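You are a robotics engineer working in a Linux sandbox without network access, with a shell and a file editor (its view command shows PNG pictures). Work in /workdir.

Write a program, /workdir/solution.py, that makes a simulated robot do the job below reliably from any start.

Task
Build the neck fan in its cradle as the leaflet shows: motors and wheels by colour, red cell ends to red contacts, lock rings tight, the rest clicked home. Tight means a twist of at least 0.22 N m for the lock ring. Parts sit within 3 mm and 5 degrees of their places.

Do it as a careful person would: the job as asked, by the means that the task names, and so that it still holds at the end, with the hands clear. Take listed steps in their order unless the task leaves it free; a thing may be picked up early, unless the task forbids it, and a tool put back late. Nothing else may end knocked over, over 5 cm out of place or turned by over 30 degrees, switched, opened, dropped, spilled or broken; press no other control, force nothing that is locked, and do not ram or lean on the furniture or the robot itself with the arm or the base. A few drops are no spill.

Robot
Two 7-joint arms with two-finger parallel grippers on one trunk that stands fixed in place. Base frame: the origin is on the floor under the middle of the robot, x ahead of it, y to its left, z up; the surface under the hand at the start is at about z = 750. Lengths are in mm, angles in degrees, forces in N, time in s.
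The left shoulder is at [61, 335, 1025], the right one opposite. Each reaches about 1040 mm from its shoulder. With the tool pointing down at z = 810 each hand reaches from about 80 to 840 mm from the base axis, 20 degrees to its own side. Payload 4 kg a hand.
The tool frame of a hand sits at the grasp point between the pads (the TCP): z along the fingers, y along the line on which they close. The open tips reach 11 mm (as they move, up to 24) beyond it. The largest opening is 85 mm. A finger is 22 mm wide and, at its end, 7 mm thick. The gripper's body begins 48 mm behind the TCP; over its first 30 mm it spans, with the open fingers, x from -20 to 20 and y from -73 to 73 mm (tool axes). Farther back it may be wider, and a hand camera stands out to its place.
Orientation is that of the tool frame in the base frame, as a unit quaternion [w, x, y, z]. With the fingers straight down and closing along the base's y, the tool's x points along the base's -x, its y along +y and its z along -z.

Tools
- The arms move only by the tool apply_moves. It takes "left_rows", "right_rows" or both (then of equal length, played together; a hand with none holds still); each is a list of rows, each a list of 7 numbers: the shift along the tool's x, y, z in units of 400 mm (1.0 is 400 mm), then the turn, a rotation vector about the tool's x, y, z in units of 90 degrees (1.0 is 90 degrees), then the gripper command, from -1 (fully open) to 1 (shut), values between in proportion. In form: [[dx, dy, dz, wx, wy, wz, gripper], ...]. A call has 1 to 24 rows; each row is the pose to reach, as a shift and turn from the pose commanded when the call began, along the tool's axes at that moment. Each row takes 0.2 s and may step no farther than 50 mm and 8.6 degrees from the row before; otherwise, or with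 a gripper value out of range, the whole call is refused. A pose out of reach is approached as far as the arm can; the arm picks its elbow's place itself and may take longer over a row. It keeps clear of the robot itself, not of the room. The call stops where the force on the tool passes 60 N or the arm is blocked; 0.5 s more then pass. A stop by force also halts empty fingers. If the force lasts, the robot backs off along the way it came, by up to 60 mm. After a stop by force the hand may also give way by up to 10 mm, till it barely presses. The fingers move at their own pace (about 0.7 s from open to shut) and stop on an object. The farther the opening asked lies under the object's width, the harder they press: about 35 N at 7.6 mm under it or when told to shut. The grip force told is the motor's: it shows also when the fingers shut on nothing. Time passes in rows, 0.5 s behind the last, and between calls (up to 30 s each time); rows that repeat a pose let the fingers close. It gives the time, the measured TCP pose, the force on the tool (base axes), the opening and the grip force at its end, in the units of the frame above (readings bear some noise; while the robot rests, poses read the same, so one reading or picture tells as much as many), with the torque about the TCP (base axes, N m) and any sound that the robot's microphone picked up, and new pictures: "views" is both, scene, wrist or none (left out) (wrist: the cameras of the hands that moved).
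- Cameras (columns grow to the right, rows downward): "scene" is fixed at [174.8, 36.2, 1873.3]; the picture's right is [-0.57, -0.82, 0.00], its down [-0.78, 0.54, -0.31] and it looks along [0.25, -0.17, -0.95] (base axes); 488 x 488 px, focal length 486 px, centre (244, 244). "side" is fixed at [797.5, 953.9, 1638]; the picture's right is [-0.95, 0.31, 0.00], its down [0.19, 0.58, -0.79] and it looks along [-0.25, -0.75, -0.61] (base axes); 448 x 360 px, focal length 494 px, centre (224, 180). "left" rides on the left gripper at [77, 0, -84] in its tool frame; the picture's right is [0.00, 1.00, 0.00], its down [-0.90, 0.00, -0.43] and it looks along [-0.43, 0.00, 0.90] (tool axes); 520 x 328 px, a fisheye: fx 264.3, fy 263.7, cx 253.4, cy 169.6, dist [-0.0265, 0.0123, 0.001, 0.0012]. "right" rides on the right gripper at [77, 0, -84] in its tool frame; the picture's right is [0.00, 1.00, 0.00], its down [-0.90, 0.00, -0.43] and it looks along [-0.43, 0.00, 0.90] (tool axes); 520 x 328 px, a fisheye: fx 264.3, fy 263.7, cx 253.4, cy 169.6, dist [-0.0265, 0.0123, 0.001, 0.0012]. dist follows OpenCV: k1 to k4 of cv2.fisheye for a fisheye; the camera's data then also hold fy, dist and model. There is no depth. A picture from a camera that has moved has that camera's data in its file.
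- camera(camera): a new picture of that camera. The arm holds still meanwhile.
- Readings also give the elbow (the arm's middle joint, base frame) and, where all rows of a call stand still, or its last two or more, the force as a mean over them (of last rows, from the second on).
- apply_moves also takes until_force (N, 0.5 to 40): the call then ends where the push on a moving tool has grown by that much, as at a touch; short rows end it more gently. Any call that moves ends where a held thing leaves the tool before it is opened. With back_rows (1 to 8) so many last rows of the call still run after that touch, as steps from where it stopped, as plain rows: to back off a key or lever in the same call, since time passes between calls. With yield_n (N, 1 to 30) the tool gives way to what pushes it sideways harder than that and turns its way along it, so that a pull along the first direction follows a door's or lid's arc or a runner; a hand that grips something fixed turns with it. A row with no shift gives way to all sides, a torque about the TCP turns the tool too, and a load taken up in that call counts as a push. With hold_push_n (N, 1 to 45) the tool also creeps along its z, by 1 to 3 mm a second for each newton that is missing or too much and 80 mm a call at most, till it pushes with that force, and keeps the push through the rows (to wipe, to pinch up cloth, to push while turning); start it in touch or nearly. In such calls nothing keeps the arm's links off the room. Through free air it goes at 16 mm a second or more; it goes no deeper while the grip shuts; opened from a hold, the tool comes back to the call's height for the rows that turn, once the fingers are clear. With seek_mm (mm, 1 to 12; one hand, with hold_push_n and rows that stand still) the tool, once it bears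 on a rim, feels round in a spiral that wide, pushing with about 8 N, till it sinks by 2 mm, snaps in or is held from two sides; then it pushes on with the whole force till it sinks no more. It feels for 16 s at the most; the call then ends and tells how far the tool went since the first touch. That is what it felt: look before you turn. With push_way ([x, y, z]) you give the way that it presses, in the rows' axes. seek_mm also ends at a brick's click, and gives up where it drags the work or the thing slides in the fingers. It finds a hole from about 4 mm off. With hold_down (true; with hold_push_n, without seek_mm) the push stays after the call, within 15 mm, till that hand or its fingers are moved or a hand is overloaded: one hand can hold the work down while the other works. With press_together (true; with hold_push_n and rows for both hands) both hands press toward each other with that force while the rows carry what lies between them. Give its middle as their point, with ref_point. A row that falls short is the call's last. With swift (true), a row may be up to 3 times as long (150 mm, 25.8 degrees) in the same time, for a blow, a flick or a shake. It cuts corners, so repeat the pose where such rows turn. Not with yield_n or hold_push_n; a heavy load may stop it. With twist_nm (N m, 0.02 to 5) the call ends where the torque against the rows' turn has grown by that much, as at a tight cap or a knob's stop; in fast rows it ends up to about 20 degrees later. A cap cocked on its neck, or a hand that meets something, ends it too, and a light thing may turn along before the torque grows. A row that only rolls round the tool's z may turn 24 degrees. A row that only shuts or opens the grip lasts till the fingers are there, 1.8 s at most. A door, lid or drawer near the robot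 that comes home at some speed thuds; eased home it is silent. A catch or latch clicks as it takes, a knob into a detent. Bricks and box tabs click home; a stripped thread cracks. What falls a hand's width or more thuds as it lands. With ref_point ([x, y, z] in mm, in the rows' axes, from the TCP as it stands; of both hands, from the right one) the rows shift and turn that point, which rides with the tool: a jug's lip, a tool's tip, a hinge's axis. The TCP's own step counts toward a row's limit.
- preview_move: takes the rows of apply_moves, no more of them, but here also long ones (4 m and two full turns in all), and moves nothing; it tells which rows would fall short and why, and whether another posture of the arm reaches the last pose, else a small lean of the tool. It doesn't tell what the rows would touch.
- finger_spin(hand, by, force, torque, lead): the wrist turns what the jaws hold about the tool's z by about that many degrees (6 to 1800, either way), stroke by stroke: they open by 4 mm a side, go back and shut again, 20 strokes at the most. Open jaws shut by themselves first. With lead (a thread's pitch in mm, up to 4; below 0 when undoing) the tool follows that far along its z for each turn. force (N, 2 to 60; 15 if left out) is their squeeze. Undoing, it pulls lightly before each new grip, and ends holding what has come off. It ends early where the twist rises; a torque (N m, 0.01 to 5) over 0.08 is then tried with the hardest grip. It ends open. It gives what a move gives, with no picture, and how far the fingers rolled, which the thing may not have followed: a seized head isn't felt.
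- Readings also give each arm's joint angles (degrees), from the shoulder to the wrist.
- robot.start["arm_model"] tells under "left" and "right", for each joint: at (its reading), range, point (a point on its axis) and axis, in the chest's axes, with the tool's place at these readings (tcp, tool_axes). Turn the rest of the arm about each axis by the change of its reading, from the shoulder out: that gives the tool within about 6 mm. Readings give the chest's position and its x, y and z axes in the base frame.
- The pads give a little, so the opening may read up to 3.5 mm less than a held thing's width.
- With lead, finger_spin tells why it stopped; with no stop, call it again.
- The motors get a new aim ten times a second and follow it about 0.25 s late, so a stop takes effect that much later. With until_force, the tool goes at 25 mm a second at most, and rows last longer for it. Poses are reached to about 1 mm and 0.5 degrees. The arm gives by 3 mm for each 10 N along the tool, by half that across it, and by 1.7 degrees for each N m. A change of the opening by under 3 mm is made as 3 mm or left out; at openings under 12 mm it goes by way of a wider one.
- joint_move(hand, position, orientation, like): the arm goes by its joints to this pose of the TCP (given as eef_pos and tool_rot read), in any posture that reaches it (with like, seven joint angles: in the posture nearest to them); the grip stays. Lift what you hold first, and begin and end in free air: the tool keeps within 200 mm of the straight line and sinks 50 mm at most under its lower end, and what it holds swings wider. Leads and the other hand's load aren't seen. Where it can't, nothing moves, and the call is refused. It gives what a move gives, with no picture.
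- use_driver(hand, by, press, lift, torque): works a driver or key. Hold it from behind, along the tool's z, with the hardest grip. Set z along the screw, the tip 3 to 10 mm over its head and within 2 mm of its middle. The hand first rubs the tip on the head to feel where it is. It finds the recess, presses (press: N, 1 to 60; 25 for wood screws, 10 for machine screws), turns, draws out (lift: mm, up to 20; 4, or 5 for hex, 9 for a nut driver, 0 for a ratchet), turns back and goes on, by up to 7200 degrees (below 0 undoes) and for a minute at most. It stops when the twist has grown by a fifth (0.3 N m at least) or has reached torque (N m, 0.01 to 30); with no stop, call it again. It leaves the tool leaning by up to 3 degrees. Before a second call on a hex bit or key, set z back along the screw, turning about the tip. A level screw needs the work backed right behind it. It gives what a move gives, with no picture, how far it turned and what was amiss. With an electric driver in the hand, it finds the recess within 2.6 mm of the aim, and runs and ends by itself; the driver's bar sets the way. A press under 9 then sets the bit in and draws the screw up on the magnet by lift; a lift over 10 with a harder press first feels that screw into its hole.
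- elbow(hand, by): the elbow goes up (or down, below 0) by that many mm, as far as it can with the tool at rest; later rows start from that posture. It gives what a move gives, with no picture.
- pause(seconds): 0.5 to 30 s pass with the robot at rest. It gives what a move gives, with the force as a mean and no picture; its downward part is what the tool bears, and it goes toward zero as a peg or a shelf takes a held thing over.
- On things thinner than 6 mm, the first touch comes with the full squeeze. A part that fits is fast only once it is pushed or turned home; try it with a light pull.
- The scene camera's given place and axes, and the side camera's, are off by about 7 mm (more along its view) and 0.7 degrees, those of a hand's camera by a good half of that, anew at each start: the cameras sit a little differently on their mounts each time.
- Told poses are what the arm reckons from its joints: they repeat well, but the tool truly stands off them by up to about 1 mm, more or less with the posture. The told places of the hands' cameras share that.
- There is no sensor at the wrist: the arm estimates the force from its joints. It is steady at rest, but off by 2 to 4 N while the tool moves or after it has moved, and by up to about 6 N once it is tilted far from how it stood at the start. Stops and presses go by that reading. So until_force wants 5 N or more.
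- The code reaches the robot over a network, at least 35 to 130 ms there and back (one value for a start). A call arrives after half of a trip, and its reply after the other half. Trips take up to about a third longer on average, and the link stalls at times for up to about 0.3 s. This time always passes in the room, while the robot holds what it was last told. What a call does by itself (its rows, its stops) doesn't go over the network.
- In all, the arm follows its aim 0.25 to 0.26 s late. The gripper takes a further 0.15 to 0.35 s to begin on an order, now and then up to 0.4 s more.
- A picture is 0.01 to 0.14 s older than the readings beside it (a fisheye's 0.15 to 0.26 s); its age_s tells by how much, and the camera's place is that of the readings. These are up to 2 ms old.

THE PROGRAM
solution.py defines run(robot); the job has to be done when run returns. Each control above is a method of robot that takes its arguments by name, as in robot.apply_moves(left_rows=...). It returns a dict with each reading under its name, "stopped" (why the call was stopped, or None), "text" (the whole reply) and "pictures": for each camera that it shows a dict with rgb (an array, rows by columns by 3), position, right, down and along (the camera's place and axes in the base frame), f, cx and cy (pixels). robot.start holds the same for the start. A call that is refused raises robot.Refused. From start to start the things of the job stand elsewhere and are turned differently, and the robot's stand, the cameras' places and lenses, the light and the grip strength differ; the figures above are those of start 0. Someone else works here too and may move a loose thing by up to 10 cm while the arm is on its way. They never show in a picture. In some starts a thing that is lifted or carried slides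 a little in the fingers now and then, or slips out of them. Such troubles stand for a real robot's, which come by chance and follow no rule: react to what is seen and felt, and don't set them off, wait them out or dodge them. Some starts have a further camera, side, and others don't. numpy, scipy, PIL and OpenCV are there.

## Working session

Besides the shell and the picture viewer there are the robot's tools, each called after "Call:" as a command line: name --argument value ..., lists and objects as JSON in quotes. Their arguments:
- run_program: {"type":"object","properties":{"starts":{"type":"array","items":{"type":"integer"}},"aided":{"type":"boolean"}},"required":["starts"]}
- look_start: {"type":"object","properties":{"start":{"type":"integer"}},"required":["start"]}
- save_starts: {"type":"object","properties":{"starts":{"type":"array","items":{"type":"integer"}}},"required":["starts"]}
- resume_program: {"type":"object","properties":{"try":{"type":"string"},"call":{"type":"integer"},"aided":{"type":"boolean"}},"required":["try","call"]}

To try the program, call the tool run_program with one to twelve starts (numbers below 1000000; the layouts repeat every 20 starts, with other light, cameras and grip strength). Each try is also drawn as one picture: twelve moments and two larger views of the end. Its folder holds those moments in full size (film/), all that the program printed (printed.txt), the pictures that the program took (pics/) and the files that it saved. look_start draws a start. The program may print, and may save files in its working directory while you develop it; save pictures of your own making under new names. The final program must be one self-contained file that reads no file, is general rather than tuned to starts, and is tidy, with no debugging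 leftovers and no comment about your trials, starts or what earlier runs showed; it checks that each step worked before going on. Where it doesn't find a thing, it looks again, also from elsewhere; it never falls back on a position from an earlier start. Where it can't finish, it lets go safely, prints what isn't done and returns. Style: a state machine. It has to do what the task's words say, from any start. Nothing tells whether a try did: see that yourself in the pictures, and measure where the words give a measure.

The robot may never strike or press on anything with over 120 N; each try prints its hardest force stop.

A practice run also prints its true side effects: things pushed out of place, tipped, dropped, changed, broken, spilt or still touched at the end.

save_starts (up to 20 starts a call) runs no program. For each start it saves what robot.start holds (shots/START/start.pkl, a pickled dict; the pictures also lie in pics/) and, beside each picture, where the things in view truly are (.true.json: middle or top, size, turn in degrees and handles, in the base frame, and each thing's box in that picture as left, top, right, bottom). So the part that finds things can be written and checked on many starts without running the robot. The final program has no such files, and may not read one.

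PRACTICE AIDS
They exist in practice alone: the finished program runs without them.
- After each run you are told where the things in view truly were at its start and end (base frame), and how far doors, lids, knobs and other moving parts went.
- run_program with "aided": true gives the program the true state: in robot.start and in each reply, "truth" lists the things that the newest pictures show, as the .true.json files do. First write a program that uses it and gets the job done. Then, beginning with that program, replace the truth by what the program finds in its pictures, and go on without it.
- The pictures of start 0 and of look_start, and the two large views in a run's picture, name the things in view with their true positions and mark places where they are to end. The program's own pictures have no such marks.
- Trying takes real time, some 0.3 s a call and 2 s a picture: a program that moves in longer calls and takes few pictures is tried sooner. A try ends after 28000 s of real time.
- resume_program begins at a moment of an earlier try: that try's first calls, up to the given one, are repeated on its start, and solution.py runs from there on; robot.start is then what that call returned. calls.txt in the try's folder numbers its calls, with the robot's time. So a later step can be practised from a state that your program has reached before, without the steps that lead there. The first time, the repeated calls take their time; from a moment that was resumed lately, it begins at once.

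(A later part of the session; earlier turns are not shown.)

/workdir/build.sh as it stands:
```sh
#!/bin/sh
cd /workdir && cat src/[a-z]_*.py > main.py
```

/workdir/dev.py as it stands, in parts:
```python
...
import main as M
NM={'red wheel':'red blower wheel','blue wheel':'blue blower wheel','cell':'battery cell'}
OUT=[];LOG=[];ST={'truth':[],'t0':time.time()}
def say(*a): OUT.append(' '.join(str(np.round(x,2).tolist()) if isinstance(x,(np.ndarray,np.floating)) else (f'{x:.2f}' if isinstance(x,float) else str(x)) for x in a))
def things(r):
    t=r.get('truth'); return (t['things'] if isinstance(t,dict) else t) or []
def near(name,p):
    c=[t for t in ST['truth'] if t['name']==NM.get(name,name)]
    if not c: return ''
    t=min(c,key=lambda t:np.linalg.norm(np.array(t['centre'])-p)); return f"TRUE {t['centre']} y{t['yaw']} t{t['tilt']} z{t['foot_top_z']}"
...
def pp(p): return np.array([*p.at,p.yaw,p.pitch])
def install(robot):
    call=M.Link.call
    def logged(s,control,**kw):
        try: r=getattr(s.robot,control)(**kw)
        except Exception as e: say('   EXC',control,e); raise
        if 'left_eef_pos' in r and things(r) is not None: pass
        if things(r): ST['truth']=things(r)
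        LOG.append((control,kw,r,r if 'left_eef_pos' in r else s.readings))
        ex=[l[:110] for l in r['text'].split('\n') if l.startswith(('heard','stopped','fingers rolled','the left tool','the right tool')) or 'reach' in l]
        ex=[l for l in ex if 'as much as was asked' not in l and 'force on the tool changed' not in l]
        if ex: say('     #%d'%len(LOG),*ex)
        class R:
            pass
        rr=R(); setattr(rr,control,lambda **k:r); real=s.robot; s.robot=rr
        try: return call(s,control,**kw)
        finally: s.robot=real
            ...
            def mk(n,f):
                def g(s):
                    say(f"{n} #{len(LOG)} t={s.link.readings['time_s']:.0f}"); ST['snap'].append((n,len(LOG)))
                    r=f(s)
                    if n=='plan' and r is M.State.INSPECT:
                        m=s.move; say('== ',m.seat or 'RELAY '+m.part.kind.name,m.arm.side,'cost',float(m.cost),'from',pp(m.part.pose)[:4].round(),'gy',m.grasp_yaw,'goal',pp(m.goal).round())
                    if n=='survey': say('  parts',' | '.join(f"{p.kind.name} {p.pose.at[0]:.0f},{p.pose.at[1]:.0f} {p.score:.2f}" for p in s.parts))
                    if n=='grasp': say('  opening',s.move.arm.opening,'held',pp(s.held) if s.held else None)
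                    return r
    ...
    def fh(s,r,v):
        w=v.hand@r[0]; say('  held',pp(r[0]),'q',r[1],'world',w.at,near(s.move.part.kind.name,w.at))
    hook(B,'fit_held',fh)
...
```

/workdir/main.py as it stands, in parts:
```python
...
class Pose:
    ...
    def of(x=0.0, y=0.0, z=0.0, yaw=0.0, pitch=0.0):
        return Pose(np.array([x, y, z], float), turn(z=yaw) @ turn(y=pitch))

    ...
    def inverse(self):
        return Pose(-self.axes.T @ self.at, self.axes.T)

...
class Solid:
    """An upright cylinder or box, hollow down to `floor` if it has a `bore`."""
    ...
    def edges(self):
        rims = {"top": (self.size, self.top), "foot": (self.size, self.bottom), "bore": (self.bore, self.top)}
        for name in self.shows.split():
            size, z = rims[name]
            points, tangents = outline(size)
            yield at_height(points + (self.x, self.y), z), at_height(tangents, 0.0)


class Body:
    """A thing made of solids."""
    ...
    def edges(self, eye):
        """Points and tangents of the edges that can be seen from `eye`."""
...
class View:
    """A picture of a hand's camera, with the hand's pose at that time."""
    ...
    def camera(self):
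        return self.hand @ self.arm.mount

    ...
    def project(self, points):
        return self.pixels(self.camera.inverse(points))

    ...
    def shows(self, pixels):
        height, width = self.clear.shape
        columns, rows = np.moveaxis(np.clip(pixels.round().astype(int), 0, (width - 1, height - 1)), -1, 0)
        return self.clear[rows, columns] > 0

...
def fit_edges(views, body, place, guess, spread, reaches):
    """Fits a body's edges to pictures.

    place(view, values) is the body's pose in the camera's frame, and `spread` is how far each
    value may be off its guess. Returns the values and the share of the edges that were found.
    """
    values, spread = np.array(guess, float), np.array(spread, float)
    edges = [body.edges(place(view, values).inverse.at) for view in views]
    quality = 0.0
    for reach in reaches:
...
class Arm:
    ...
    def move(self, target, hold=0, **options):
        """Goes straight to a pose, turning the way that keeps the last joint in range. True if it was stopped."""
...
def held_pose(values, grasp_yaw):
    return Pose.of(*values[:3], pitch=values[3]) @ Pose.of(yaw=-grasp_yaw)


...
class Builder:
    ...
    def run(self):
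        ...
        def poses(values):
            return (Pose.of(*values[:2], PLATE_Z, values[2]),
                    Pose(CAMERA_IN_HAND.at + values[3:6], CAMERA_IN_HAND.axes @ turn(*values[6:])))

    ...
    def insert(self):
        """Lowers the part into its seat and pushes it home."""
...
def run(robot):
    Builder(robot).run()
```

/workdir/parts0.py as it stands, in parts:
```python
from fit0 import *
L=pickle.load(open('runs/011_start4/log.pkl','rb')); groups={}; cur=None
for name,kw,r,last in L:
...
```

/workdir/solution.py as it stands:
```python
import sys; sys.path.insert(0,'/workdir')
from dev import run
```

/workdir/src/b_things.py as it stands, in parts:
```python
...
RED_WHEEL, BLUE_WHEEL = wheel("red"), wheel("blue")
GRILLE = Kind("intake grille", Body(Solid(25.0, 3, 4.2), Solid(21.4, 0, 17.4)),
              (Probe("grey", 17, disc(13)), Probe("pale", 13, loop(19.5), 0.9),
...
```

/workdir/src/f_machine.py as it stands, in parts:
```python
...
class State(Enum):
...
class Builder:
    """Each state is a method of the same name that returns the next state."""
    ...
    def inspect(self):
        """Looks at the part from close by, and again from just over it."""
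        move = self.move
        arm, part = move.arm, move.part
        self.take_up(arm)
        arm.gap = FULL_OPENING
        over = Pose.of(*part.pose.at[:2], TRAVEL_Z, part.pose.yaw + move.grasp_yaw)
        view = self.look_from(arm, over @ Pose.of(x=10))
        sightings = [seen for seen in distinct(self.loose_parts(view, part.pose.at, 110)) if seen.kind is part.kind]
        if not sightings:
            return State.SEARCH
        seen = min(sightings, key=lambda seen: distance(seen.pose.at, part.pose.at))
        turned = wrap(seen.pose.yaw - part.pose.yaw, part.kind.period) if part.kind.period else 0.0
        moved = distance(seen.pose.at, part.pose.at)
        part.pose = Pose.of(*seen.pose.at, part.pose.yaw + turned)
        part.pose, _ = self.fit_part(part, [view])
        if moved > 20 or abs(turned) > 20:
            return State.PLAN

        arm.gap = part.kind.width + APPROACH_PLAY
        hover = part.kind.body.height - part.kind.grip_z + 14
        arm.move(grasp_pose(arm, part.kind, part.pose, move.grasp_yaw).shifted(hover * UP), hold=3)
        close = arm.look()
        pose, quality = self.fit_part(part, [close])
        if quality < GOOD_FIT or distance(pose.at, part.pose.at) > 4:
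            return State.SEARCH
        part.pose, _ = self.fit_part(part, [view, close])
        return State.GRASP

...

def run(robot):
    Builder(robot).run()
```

```bash
cd /workdir && awk '/==  intake/{f=1} f' runs/019_start2/trace.txt | grep -v '^  fit 1\|^plan\|^carry\|^align' | cut -c1-170 | head -120
```

```text
==  intake grille (blue side) right cost 1.28 from [585.0, -379.0, 750.0, -0.0] gy 180.0 goal [68.0, -96.0, 25.0, 75.0, -0.0]
inspect #184 t=212
  fit 2 [584.61, -379.82, 750.0, -0.0, 0.0] q 0.88 TRUE [585.0, -379.0, 759.0] y-20.0 t0 z[750.0, 768.0]
grasp #190 t=221
    descended err [0.39, 0.62, 0.24]
  opening 42.50 held [-0.01, 0.0, -32.0, -180.0, -0.0]
  held [0.46, 0.01, -35.27, -180.0, -1.48] q 0.69 world [618.37, -75.67, 808.33] TRUE [618.0, -75.0, 821.0] y55.0 t1 z[812.0, 830.0]
  band [550.05, 19.91, -0.03] 
insert #196 t=229
    descended err [0.15, 0.11, 0.25]
check #201 t=234
    touch [0.1, 0.03, -0.14]
==  intake grille (red side) left cost 5.82 from [773.0, 271.0, 750.0, -0.0] gy 225.0 goal [-68.0, -96.0, 25.0, -45.0, -0.0]
inspect #208 t=240
  fit 2 [773.93, 271.64, 750.0, -0.0, 0.0] q 0.93 TRUE [774.0, 272.0, 759.0] y125.0 t0 z[750.0, 768.0]
grasp #215 t=252
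    descended err [-0.06, 0.31, 0.14]
  opening 42.50 held [0.11, 0.0, -32.4, 135.0, 0.73]
  held [1.28, -0.01, -33.61, 135.03, -1.76] q 0.81 world [480.76, -75.83, 812.47] TRUE [482.0, -75.0, 823.0] y81.0 t1 z[813.0, 832.0]
  band [549.5, 20.55, 0.12] 
insert #222 t=262
    descended err [-0.25, -0.8, 0.47]
    touch [0.41, -0.16, 1.87]
     #229 the left tool went since the first touch: [-1.2, -0.2, -3.2] stopped in row 3 (left hand): it sank and bears again, or is held from two sides; the commanded pos
    pushed [-1.26, -0.2, -1.27] load [0.5, -0.9, 0.8] clicks 0
    seek done
check #230 t=281
==  lock ring (red side) left cost 1.21 from [642.0, 400.0, 750.0, -0.0] gy 180.0 goal [-68.0, -96.0, 21.0, -0.0, -0.0]
inspect #235 t=286
  fit 2 [641.68, 399.96, 750.0, 0.0, -0.0] q 0.89 TRUE [642.0, 400.0, 758.0] y-79.0 t0 z[750.0, 766.0]
grasp #239 t=291
    descended err [-0.28, 0.04, 0.02]
  opening 57.20 held [0.37, 0.0, -24.9, -180.0, 0.34]
  held [0.36, 0.15, -24.9, -180.0, 0.34] q 0.60 world [481.93, -75.47, 812.2] TRUE [482.0, -75.0, 820.0] y-79.0 t0 z[812.0, 829.0]
  band [549.92, 20.19, -0.05] 
insert #245 t=300
    descended err [0.95, -0.31, 0.7]
    touch [0.2, 0.29, 3.4]
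screw #251 t=305
     #252 fingers rolled: 706.0 stopped: the twist at the wrist rose to the torque asked for
check #253 t=365
    touch [0.37, -0.05, 0.26]
==  lock ring (blue side) right cost 1.25 from [500.0, -286.0, 750.0, -0.0] gy 180.0 goal [68.0, -96.0, 21.0, 75.0, -0.0]
inspect #260 t=372
  fit 2 [499.92, -286.59, 750.0, 0.0, -0.0] q 0.74 TRUE [500.0, -286.0, 758.0] y-15.0 t0 z[750.0, 766.0]
grasp #267 t=383
    descended err [0.28, 0.39, 0.42]
  opening 57.60 held [-0.27, 0.0, -25.0, -180.0, -0.11]
  held [-0.33, 0.15, -25.0, -180.0, -0.12] q 0.38 world [617.92, -75.33, 814.7] TRUE [618.0, -75.0, 822.0] y60.0 t0 z[814.0, 831.0]
  band [549.9, 20.35, 0.24] 
insert #273 t=391
    descended err [-0.38, -0.2, 0.1]
    touch [0.34, -0.13, 3.8]
screw #279 t=396
     #280 fingers rolled: 706.0 stopped: the twist at the wrist rose to the torque asked for
check #281 t=456
    touch [0.21, 0.26, 0.26]
==  cell (red side) right cost 1.35 from [543.0, -171.0, 750.0, 180.0] gy 0.00 goal [-68.0, -12.0, 5.0, -90.0, -0.0]
inspect #288 t=463
  fit 2 [549.14, -171.68, 758.45, 178.69, 5.47] q 0.86 TRUE [545.0, -171.0, 763.0] y-91.0 t0 z[754.0, 772.0]
grasp #292 t=468
    descended err [0.03, -0.53, -0.81]
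  opening 16.90 held [-0.31, 0.0, -30.35, -0.0, 5.81]
  held [-1.47, 0.2, -33.69, -0.0, 4.73] q 0.69 world [482.42, 8.91, 810.64] TRUE [482.0, 5.0, 819.0] y0.0 t7 z[806.0, 831.0]
  band [550.14, 19.48, 0.14] 
insert #298 t=476
    descended err [0.13, 0.78, -0.29]
    touch [-0.42, 0.35, 10.6]
     #305 the right tool went since the first touch: [0.0, -4.1, 6.9] stopped in row 3 (right hand): the held thing left the tool; the commanded pose is now the measured 
check #306 t=488
    touch [0.33, -0.3, 8.96]
    stir 3.50
    touch [0.13, -1.2, 9.26]
    stir 4.50
    touch [0.73, -1.2, 8.66]
    stir 5.50
    touch [1.73, -2.7, 8.96]
take_out #328 t=518
finish #328 t=518
cpu 11.12
```

```bash
cd /workdir && python - <<'E'
s=open('dev.py').read()
s=s.replace("LOG.append((control,kw,r,r if 'left_eef_pos' in r else s.readings))","LOG.append((control,kw,r,r if 'left_eef_pos' in r else s.readings,snapshot(kw) if control=='camera' else None))")
s=s.replace("def install(robot):","""def snapshot(kw):
    b=ST['b']; arm=[a for a in b.arms if a.side==kw['camera']]
    if not arm: return None
    arm=arm[0]; P=lambda p:None if p is None else (p.at.copy(),p.axes.copy()); m=b.move
    return dict(state=ST['snap'][-1][0],mount=P(arm.mount),band=P(arm.band),held=P(b.held),kind=m and m.part.kind.name,pose=m and P(m.part.pose),gy=m and m.grasp_yaw,goal=m and P(m.goal),filled=[str(x) for x in b.filled],truth=ST['truth'])
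def install(robot):""")
open('dev.py','w').write(s)
E
cat > rp.py <<'E'
"""offline helpers: rebuild views from a run's log, draw overlays"""
import sys,pickle,glob,os,numpy as np,cv2
sys.path.insert(0,'/workdir')
import main as M
from main import Pose
np.set_printoptions(precision=2,suppress=True,linewidth=150)
K={k.name:k for k in M.KINDS}
NM={'red wheel':'red blower wheel','blue wheel':'blue blower wheel','cell':'battery cell'}
def load(n):
    d=glob.glob('/workdir/runs/%03d_*'%n); return pickle.load(open(d[0]+'/log.pkl','rb'))
class L:
    def __init__(s,rd): s.readings=rd
def view(LOG,i):
    """i = 1-based call number of a camera call"""
    c,kw,r,rd,st=LOG[i-1]; arm=M.Arm(L(rd),kw['camera']); arm.mount=Pose(*st['mount']); arm.band=Pose(*st['band'])
    v=M.View(arm,r['pictures'][arm.side]); v.st=st; v.rgb=r['pictures'][arm.side]['rgb']
    t=r.get('truth'); v.truth=(t['things'] if isinstance(t,dict) else t) or st['truth']; return v
def cams(LOG,state=None,kind=None):
    return [i+1 for i,e in enumerate(LOG) if e[0]=='camera' and e[4] and (state is None or e[4]['state']==state) and (kind is None or e[4]['kind']==kind)]
def true(v,name,p):
    c=[t for t in v.truth if t['name']==NM.get(name,name)]
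    return min(c,key=lambda t:np.linalg.norm(np.array(t['centre'])-p)) if c else None
def overlay(v,body,poses,size=170,scale=3,label=''):
    cols=[(0,255,255),(255,0,255),(0,0,255)]
    c=v.project(poses[0]((0,0,min(body.height,20)/2))); x0,y0=(c-size/2).round().astype(int)
    im=cv2.warpAffine(np.ascontiguousarray(v.rgb[...,::-1]),np.array([[scale,0,-x0*scale],[0,scale,-y0*scale]],float),(size*scale,size*scale),flags=cv2.INTER_CUBIC)
    for p,col in zip(poses,cols):
        pts,_=body.edges(p.inverse(v.camera.at)); px=v.project(p(pts)); px=px[v.shows(px)]
        for q in (px-(x0,y0))*scale: cv2.circle(im,tuple(q.round().astype(int)),1,col,-1)
    cv2.putText(im,label,(3,14),0,0.5,(0,255,255),1); return im
def sheet(ims,cols,out):
    H=max(i.shape[0] for i in ims);W=max(i.shape[1] for i in ims); S=np.zeros((-(-len(ims)//cols)*H,cols*W,3),np.uint8)
    for k,i in enumerate(ims): S[k//cols*H:k//cols*H+i.shape[0],k%cols*W:k%cols*W+i.shape[1]]=i
    cv2.imwrite('/workdir/v/'+out,S)
def relog(n):
    """replays a run's replies through the present program, to add snapshots"""
    import dev; start,LOG=load(n); it=iter(LOG)
    class R:
        class Refused(Exception): pass
        def __getattr__(s,name): return lambda **k: next(it)[2]
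    r=R(); r.start=start; os.chdir(glob.glob('/workdir/runs/%03d_*'%n)[0]); dev.run(r)
E
python -c "import rp; rp.relog(19)" | cut -c1-100 && python - <<'E'
from rp import *
s,LOG=load(19)
ims=[]
for i in cams(LOG,kind='cell'):
    v=view(LOG,i); print(i,v.st['state'],v.hand.at)
    if v.st['state']=='inspect':
        ims.append(overlay(v,K['cell'].body,[Pose.of(545,-171,754,179),Pose.of(549.14,-171.68,758.45,178.69,5.47)],150,3))
v=view(LOG,cams(LOG,'align','intake grille')[0])
ims.append(overlay(v,K['intake grille'].body,[v.hand@Pose(*v.st['held']),v.hand@M.held_pose((0.46,0,-35.27,-1.48),180)],150,3))
sheet(ims,3,'a.png')
E
```

```text
Not done: cell (red side), cell (blue side), arm cover (red side), arm cover (blue side), switch boa
290 inspect [ 533.5 -169.8  849.5]
292 inspect [ 546.5 -172.3  811.1]
298 align [482.   10.8 844.3]
```

View /workdir/v/a.png

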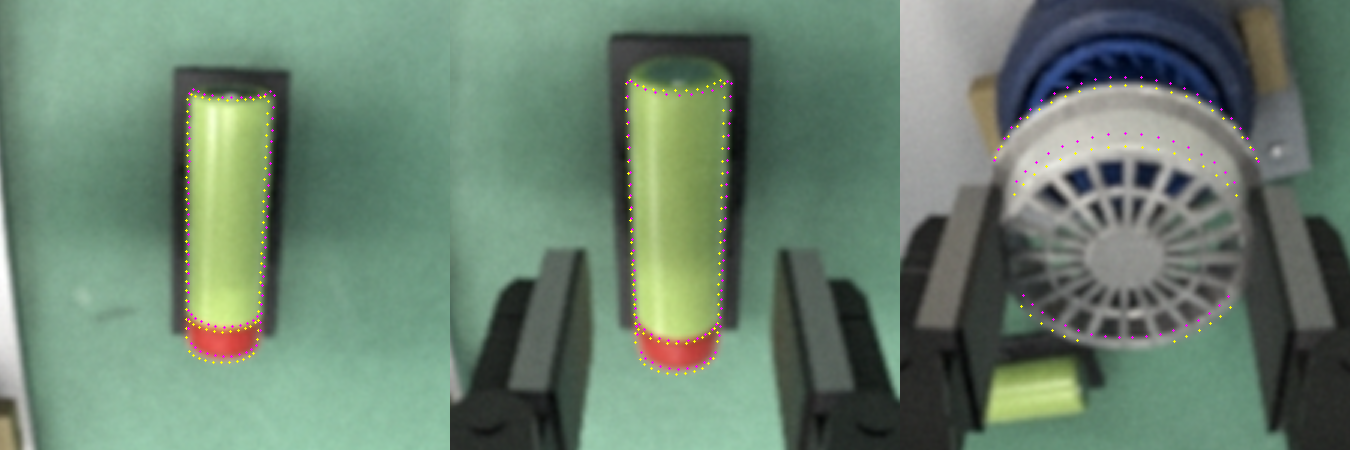

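```bash
cd /workdir && python - <<'E'
from rp import *
s,LOG=load(19)
ims=[]
for i,p in ((cams(LOG,'inspect','intake grille')[1],(584.61,-379.82)),(cams(LOG,'inspect','intake grille')[3],(773.93,271.64)),(cams(LOG,'inspect','lock ring')[1],(641.68,399.96))):
    v=view(LOG,i); z=767.4 if 'grille' in v.st['kind'] else 765.3
    g=np.stack(np.meshgrid(np.arange(-32,32,.15),np.arange(-32,32,.15)),-1)
    px=v.project(np.dstack([g+p,np.full(g.shape[:2],z)])).astype(np.float32)
    im=cv2.remap(np.ascontiguousarray(v.rgb[...,::-1]),px,None,cv2.INTER_CUBIC); ims.append(im)
    r=np.hypot(g[...,0],g[...,1]); gr=im.mean(2)
    print(v.st['kind'],[(float(a),int(gr[(r>=a-.25)&(r<a+.25)].mean())) for a in np.arange(4,30,1.0)])
v=view(LOG,cams(LOG,'align','lock ring')[1])
ims.append(overlay(v,K['lock ring'].body,[v.hand@Pose(*v.st['held'])],210,2))
sheet(ims,4,'a.png')
E
```

```text
intake grille [(4.0, 162), (5.0, 162), (6.0, 153), (7.0, 134), (8.0, 123), (9.0, 118), (10.0, 111), (11.0, 107), (12.0, 122), (13.0, 145), (14.0, 119), (15.0, 91), (16.0, 87), (17.0, 86), (18.0, 90), (19.0, 134), (20.0, 176), (21.0, 168), (22.0, 133), (23.0, 119), (24.0, 118), (25.0, 117), (26.0, 116), (27.0, 115), (28.0, 115), (29.0, 115)]
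intake grille [(4.0, 192), (5.0, 190), (6.0, 189), (7.0, 157), (8.0, 137), (9.0, 129), (10.0, 122), (11.0, 115), (12.0, 132), (13.0, 182), (14.0, 130), (15.0, 94), (16.0, 92), (17.0, 93), (18.0, 91), (19.0, 143), (20.0, 208), (21.0, 196), (22.0, 146), (23.0, 138), (24.0, 136), (25.0, 134), (26.0, 133), (27.0, 131), (28.0, 131), (29.0, 129)]
lock ring [(4.0, 76), (5.0, 76), (6.0, 75), (7.0, 74), (8.0, 72), (9.0, 68), (10.0, 65), (11.0, 62), (12.0, 59), (13.0, 55), (14.0, 52), (15.0, 49), (16.0, 47), (17.0, 47), (18.0, 53), (19.0, 58), (20.0, 59), (21.0, 61), (22.0, 118), (23.0, 171), (24.0, 170), (25.0, 169), (26.0, 169), (27.0, 170), (28.0, 167), (29.0, 137)]
```

View /workdir/v/a.png

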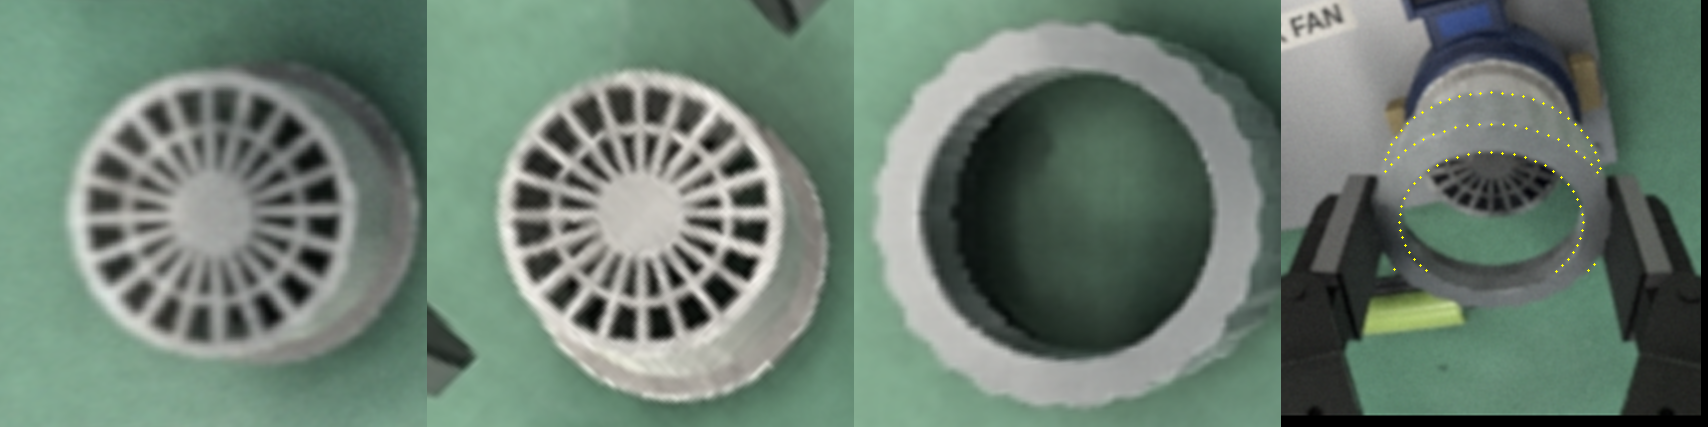

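```bash
cd /workdir && python - <<'E'
s=open('dev.py').read()
s=s.replace("def install(robot):","""import io,os,json
class Pk(pickle.Pickler):
    def persistent_id(s,o):
        if isinstance(o,M.Kind): return ('kind',o.name)
        if isinstance(o,M.Seat): return ('seat',str(o))
        if isinstance(o,M.Link): return ('link',0)
        if isinstance(o,M.View): return ('view',0)
def load_state(b,blob):
    class U(pickle.Unpickler):
        def persistent_load(s,p):
            if p[0]=='kind': return [k for k in M.KINDS if k.name==p[1]][0]
            if p[0]=='seat': return [x for st in M.STEPS for x in st if str(x)==p[1]][0]
            return b.link if p[0]=='link' else None
    d=U(io.BytesIO(blob)).load()
    for a in d['arms']:
        fresh=M.Arm(b.link,a.side).__dict__; a.__dict__={**fresh,**a.__dict__}
    b.__dict__.update(d)
def save_state(b,n):
    f=io.BytesIO(); Pk(f).dump(b.__dict__); ST['states'][len(LOG)+ST['base'],n]=f.getvalue()
def install(robot):""")
s=s.replace("""say(f"{n} #{len(LOG)} t={s.link.readings['time_s']:.0f}"); ST['snap'].append((n,len(LOG)))""","""say(f"{n} #{len(LOG)+ST['base']} t={s.link.readings['time_s']:.0f}"); ST['snap'].append((n,len(LOG))); save_state(s,n)""")
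s=s.replace("say('     #%d'%len(LOG),*ex)","say('     #%d'%(len(LOG)+ST['base']),*ex)")
s=s[:s.index('def run(robot):')]+'''def run(robot,resume=None):
    importlib.reload(M); OUT.clear(); LOG.clear(); install(robot); b=ST['b']=M.Builder(robot); c0=time.process_time(); ST['states']={}; ST['base']=0
    if things(robot.start): ST['truth']=things(robot.start)
    if resume:
        d,call,name=resume; ST['base']=call
        load_state(b,pickle.load(open(f'/workdir/runs/{d}/states.pkl','rb'))[call,name])
        M.Builder.locate=lambda s:M.State[name.upper()]
    try: b.run()
    except Exception: say(traceback.format_exc()); print(traceback.format_exc()[-600:])
    finally:
        say('cpu',time.process_time()-c0)
        open('trace.txt','w').write('\\n'.join(OUT)+'\\n'); pickle.dump((robot.start,LOG),open('log.pkl','wb')); pickle.dump(ST['states'],open('states.pkl','wb'))
'''
s=s.replace("""        w=v.hand@r[0]; say('  held',pp(r[0]),'q',r[1],'world',w.at,near(s.move.part.kind.name,w.at))""","""        k=s.move.part.kind; c=(0,0,k.body.height/2+.2); e=(v.hand@s.held)(c); t=[t for t in ST['truth'] if t['name']==NM.get(k.name,k.name)]
        t=min(t,key=lambda t:np.linalg.norm(t['centre']-e)) if t else None
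        say('  held fit moved',r[0](c)-s.held(c),'q',r[1],*(('TRUE moved',(v.hand.axes.T@(t['centre']-e)).round(1),'tilt',t['tilt']) if t else ()))""")
open('dev.py','w').write(s)
E
python -c "import rp; rp.relog(19)" | cut -c1-100; grep 'held fit' runs/019_start2/trace.txt
cat > res.sh <<'E'
#!/bin/sh
# res.sh [run call state] : writes the dev solution.py
cd /workdir; ./build.sh
if [ -n "$1" ]; then d=$(basename runs/$1_*); printf 'import sys\nsys.path.insert(0,"/workdir")\nimport importlib,dev\nimportlib.reload(dev)\ndef run(robot): dev.run(robot,("%s",%s,"%s"))\n' $d $2 $3 > solution.py
else printf 'import sys\nsys.path.insert(0,"/workdir")\nimport importlib,dev\nimportlib.reload(dev)\ndef run(robot): dev.run(robot)\n' > solution.py; fi
E
cat > tr.sh <<'E'
#!/bin/sh
# tr.sh run [from-pattern] : condensed trace
awk -v p="${2:-.}" '$0~p{f=1} f' /workdir/runs/$1_*/trace.txt | grep -v '^  fit 1\|^plan\|^carry\|^align\|^grasp\|descended\|^  band' | cut -c1-170
E
chmod +x res.sh tr.sh
python - <<'E'
s=open('/workdir/src/f_machine.py').read()
s=s.replace("over @ Pose.of(x=10)","over @ Pose.of(x=40, y=55 * np.sign(over.inverse(arm.shoulder)[1]))")
open('/workdir/src/f_machine.py','w').write(s)
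s=open('/workdir/src/b_things.py').read()
s=s.replace("Body(Solid(25.0, 3, 4.2), Solid(21.4, 0, 17.4)),","Body(Solid(25.0, 3, 4.2), Solid(21.4, 0, 17.4, \"top bore\", 19.0, 17.0), Solid(6.8, 17, 17.4)),")
open('/workdir/src/b_things.py','w').write(s)
E
./res.sh 019 288 plan
```

```text
Not done: cell (red side), cell (blue side), arm cover (red side), arm cover (blue side), switch boa
  held fit moved [0.21, 0.06, -0.0] q 0.86 TRUE moved [-0.3, -0.2, 0.0] tilt 1
  held fit moved [-0.53, 0.1, -0.0] q 0.87 TRUE moved [-0.6, 0.4, -0.3] tilt 0
  held fit moved [-0.8, 0.17, 0.0] q 0.74 TRUE moved [-0.4, -0.2, -0.0] tilt 1
  held fit moved [-0.4, 0.02, 0.0] q 0.76 TRUE moved [-0.2, -0.5, 0.3] tilt 0
  held fit moved [0.69, 0.01, -3.28] q 0.69 TRUE moved [-0.1, -0.5, 0.5] tilt 1
  held fit moved [1.72, -0.01, -1.22] q 0.81 TRUE moved [-0.1, -0.8, 0.4] tilt 1
  held fit moved [-0.0, 0.15, 0.0] q 0.60 TRUE moved [-0.1, -0.3, -0.0] tilt 0
  held fit moved [-0.06, 0.15, 0.0] q 0.38 TRUE moved [-0.4, 0.1, -0.5] tilt 0
  held fit moved [-1.34, 0.2, -3.32] q 0.69 TRUE moved [2.6, -0.2, -4.6] tilt 7
```

Call:
resume_program --try "019_start2" --call 288 --aided true

```text
start 2: the program ran to its end; ended at 714 s after 207 calls; force stops 0; side effects: none; picture: runs/020_start2/film.png
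truly, at the start (base frame, mm): intake grille middle [585.0, -379.0, 759.0], turned -20.0 degrees; intake grille middle [774.0, 272.0, 759.0], turned 125.0 degrees; red motor middle [331.0, 8.0, 761.0], turned -52.0 degrees; blue motor middle [657.0, 172.0, 761.0], turned 79.0 degrees; red blower wheel middle [318.0, -92.0, 761.0], turned 39.0 degrees; blue blower wheel middle [413.0, 336.0, 761.0], turned 147.0 degrees; lock ring middle [500.0, -286.0, 758.0], turned -15.0 degrees; lock ring middle [642.0, 400.0, 758.0], turned -79.0 degrees; battery cell middle [545.0, -171.0, 763.0], turned -91.0 degrees; battery cell middle [600.0, 252.0, 759.0], turned -143.0 degrees; arm cover middle [387.0, -471.0, 759.0], turned 58.0 degrees; arm cover middle [363.0, 88.0, 759.0], turned 173.0 degrees; switch board middle [361.0, 196.0, 764.0], turned 40.0 degrees; switch cover middle [360.0, -317.0, 759.0], turned 95.0 degrees; cell rest middle [560.0, 215.0, 754.0], turned 0.0 degrees; cell rest middle [545.0, -171.0, 754.0], turned -1.0 degrees
truly, at the end (base frame, mm): intake grille middle [618.0, -75.0, 792.0], turned 54.0 degrees; intake grille middle [482.0, -74.0, 792.0], turned 79.0 degrees; red motor middle [482.0, -75.0, 780.0], turned -52.0 degrees; blue motor middle [618.0, -75.0, 780.0], turned 4.0 degrees; red blower wheel middle [482.0, -75.0, 786.0], turned 38.0 degrees; blue blower wheel middle [618.0, -75.0, 786.0], turned 146.0 degrees; lock ring middle [618.0, -75.0, 787.0], turned 49.0 degrees; lock ring middle [482.0, -75.0, 787.0], turned -92.0 degrees; battery cell middle [618.0, 9.0, 772.0], turned 0.0 degrees; arm cover middle [618.0, 9.0, 776.0], turned 180.0 degrees; arm cover middle [482.0, 9.0, 776.0], turned 180.0 degrees; switch board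 middle [550.0, 129.0, 780.0], turned 0.0 degrees; switch cover middle [550.0, 129.0, 781.0], turned 179.0 degrees; cell rest middle [545.0, -171.0, 754.0], turned -1.0 degrees
The neck fan is built.
```

```bash
cd /workdir && ./tr.sh 020 | head -90; ls runs/020_start2/film | head -20
```

```text
==  cell (red side) right cost 1.35 from [543.0, -171.0, 750.0, 180.0] gy 0.00 goal [-68.0, -12.0, 5.0, -90.0, -0.0]
inspect #288 t=463
search #292 t=468
==  cell (red side) right cost 1.36 from [543.0, -170.0, 750.0, 178.0] gy 0.00 goal [-68.0, -12.0, 5.0, -90.0, -0.0]
inspect #295 t=472
search #299 t=476
==  cell (red side) right cost 1.36 from [543.0, -171.0, 750.0, 178.0] gy 0.00 goal [-68.0, -12.0, 5.0, -90.0, -0.0]
inspect #302 t=480
  fit 2 [545.92, -171.71, 753.42, 178.37, 1.42] q 0.82 TRUE [545.0, -171.0, 763.0] y-91.0 t0 z[754.0, 772.0]
  opening 18.00 held [0.22, 0.0, -30.88, -0.0, 1.53]
  held fit moved [-1.35, 0.03, -0.0] q 0.81 TRUE moved [-0.4, 0.2, 0.6] tilt 1
insert #312 t=492
    touch [-0.05, -0.15, 12.7]
     #319 the right tool went since the first touch: [0.2, 1.7, -10.2] stopped in row 3 (right hand): it sank and bears again, or is held from two sides; the commanded po
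    pushed [0.48, 2.17, 1.61] load [-1.3, 0.4, -0.6] clicks 0
    seek done
    pushed [0.6, 2.39, 0.61] load [-4.2, -3.1, 18.8] clicks 0
check #327 t=507
     #331 heard: snap
    touch [0.27, -0.23, -0.44]
==  cell (blue side) left cost 7.84 from [599.0, 252.0, 750.0, 127.0] gy 0.00 goal [68.0, -12.0, 5.0, -90.0, -0.0]
inspect #336 t=515
  fit 2 [600.67, 251.09, 749.51, 126.19, 2.35] q 0.90 TRUE [600.0, 252.0, 759.0] y-143.0 t60 z[747.0, 771.0]
  opening 18.00 held [-0.68, 0.0, -30.5, -0.0, 2.15]
  held fit moved [-1.51, 0.26, 0.76] q 0.78 TRUE moved [0.1, -0.0, -0.0] tilt 59
insert #348 t=534
    touch [0.16, 0.32, 14.14]
     #355 the left tool went since the first touch: [-0.7, 0.1, -3.2]
    pushed [0.09, 1.47, 2.54] load [4.5, 5.9, 8.3] clicks 0
    seek done
     #361 heard: snap
    pushed [0.04, 1.93, 0.84] load [-0.3, 4.1, 18.1] clicks 1
check #364 t=566
==  arm cover (red side) right cost 1.38 from [363.0, 88.0, 750.0, 80.0] gy 180.00 goal [-68.0, -12.0, 9.0, 90.0, -0.0]
inspect #369 t=570
  fit 2 [363.16, 88.57, 750.0, 82.42, 0.0] q 0.65 TRUE [363.0, 88.0, 759.0] y173.0 t0 z[750.0, 769.0]
  opening 33.80 held [-0.09, 0.0, -32.8, -180.0, 0.1]
  held fit moved [-0.02, 0.02, -0.0] q 0.68 TRUE moved [-0.3, -0.2, 0.3] tilt 0
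insert #381 t=588
    touch [0.1, 0.5, 1.3]
     #392 heard: snap
    pushed [0.34, 1.05, 0.1] load [-3.7, -5.6, 21.0] clicks 1
check #395 t=601
    touch [0.48, -0.59, -0.04]
==  arm cover (blue side) right cost 2.27 from [386.0, -471.0, 750.0, 150.0] gy 0.00 goal [68.0, -12.0, 9.0, -90.0, -0.0]
inspect #402 t=608
  fit 2 [386.52, -471.9, 750.0, 147.55, 0.0] q 0.98 TRUE [387.0, -471.0, 759.0] y58.0 t0 z[750.0, 769.0]
  opening 33.80 held [-0.08, 0.0, -33.7, -0.0, 0.03]
  held fit moved [0.22, 0.03, -0.0] q 0.79 TRUE moved [0.0, 0.0, 0.1] tilt 0
insert #412 t=623
    touch [0.19, 0.63, 1.1]
     #424 heard: snap
    pushed [0.23, 0.58, -0.1] load [-3.2, -2.0, 19.3] clicks 1
check #428 t=638
    touch [0.21, -0.28, 0.16]
==  switch board (nape) left cost 1.99 from [363.0, 194.0, 750.0, 38.0] gy 180.00 goal [0.0, 108.0, 8.0, -0.0, -0.0]
inspect #435 t=645
  fit 2 [360.22, 195.5, 750.0, 39.62, 0.0] q 0.88 TRUE [361.0, 196.0, 764.0] y40.0 t0 z[750.0, 778.0]
  opening 15.80 held [-0.46, 0.0, -36.2, -180.0, 0.28]
  held fit moved [0.15, 0.12, -0.0] q 0.74 TRUE moved [0.1, -0.1, -0.2] tilt 0
insert #447 t=662
    touch [0.71, 0.17, 1.4]
     #457 heard: snap
    pushed [0.21, -0.18, -0.1] load [-3.0, 2.9, 15.6] clicks 1
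check #460 t=674
==  switch cover (nape) left cost 3.38 from [359.0, -317.0, 750.0, 97.0] gy 0.00 goal [0.0, 108.0, 14.0, 180.0, -0.0]
inspect #461 t=674
  fit 2 [359.36, -317.2, 750.0, 95.7, -0.0] q 0.86 TRUE [360.0, -317.0, 759.0] y95.0 t0 z[750.0, 769.0]
  opening 33.80 held [0.9, 0.0, -32.59, -0.0, -1.16]
     #469 left hand out of reach, approached as far as the arm can: row 1 (row 1: the arm would meet the other arm; shor
  held fit moved [-1.11, 0.33, 0.14] q 0.70 TRUE moved [-0.7, -0.1, -0.3] tilt 3
insert #471 t=690
    touch [0.31, -0.11, 1.85]
     #483 heard: snap
    pushed [0.54, -0.08, 0.44] load [-2.9, 1.8, 24.8] clicks 1
check #486 t=704
    touch [-0.46, 0.09, 0.28]
finish #493 t=710
cpu 4.34
00_0s.png
01_25s.png
02_54s.png
03_91s.png
04_115s.png
05_145s.png
06_181s.png
07_225s.png
08_280s.png
09_480s.png
10_593s.png
11_714s.png
```

View /workdir/runs/020_start2/film.png

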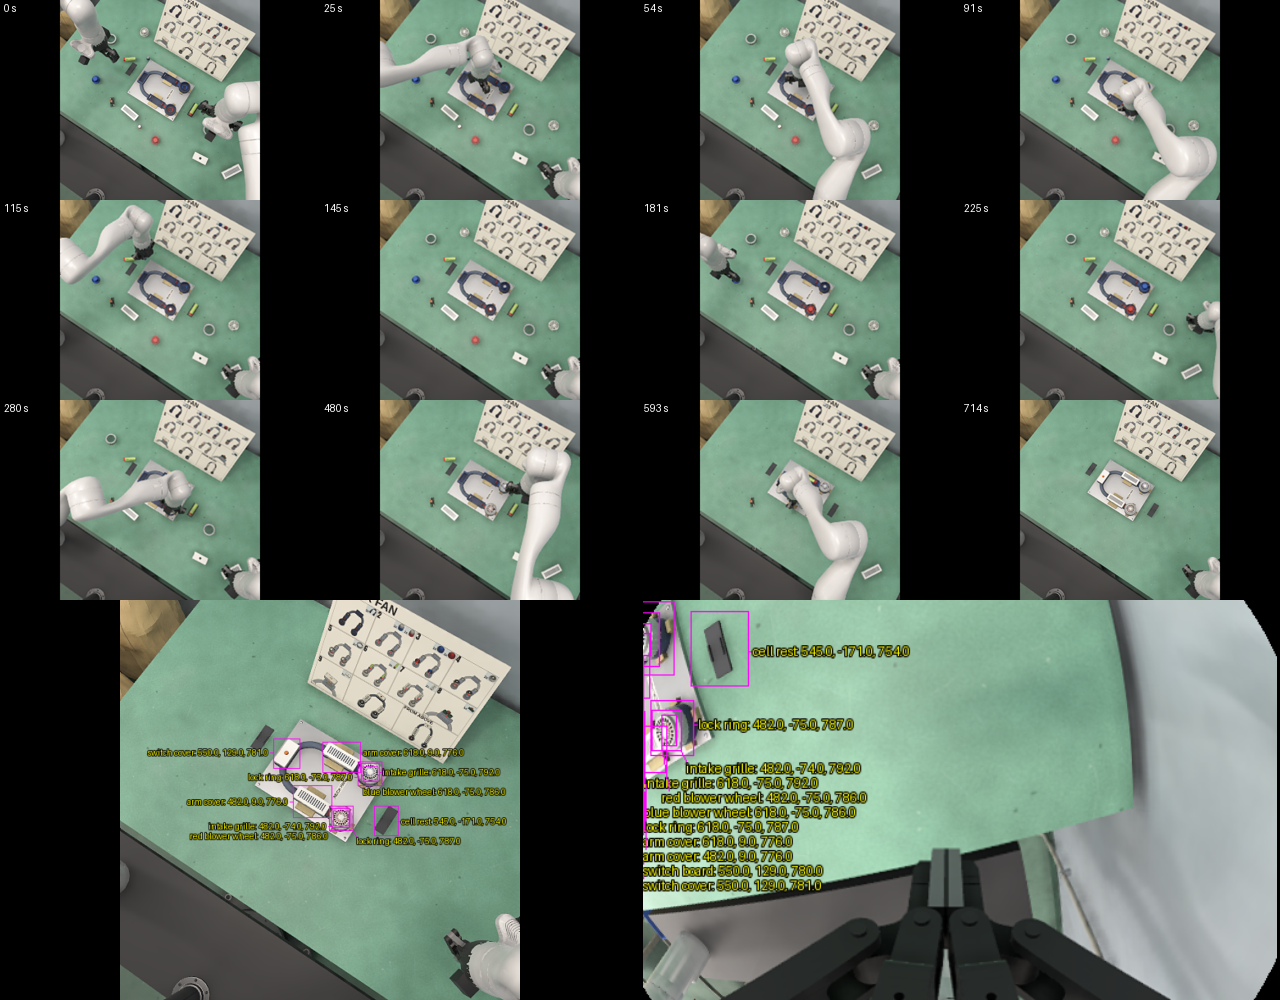

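```bash
cd /workdir && python - <<'E'
from rp import *
s,LOG=load(20)
ims=[]
I=cams(LOG,'inspect','cell'); print(I)
A=cams(LOG,'align','cell')
for i,p in ((I[-4],Pose.of(545.3,-171.7,754,178.4)),(I[-3],Pose.of(545.3,-171.7,754,178.4)),(I[-2],Pose.of(600.3,251.5,750,126.2)),(I[-1],Pose.of(600.3,251.5,750,126.2))):
    v=view(LOG,i); ims.append(overlay(v,K['cell'].body,[p],130,3))
for i in A:
    v=view(LOG,i); ims.append(overlay(v,K['cell'].body,[v.hand@Pose(*v.st['held'])],195,2))
sheet(ims,3,'a.png')
E
```

```text
[2, 4, 9, 11, 16, 18, 52, 54]
```

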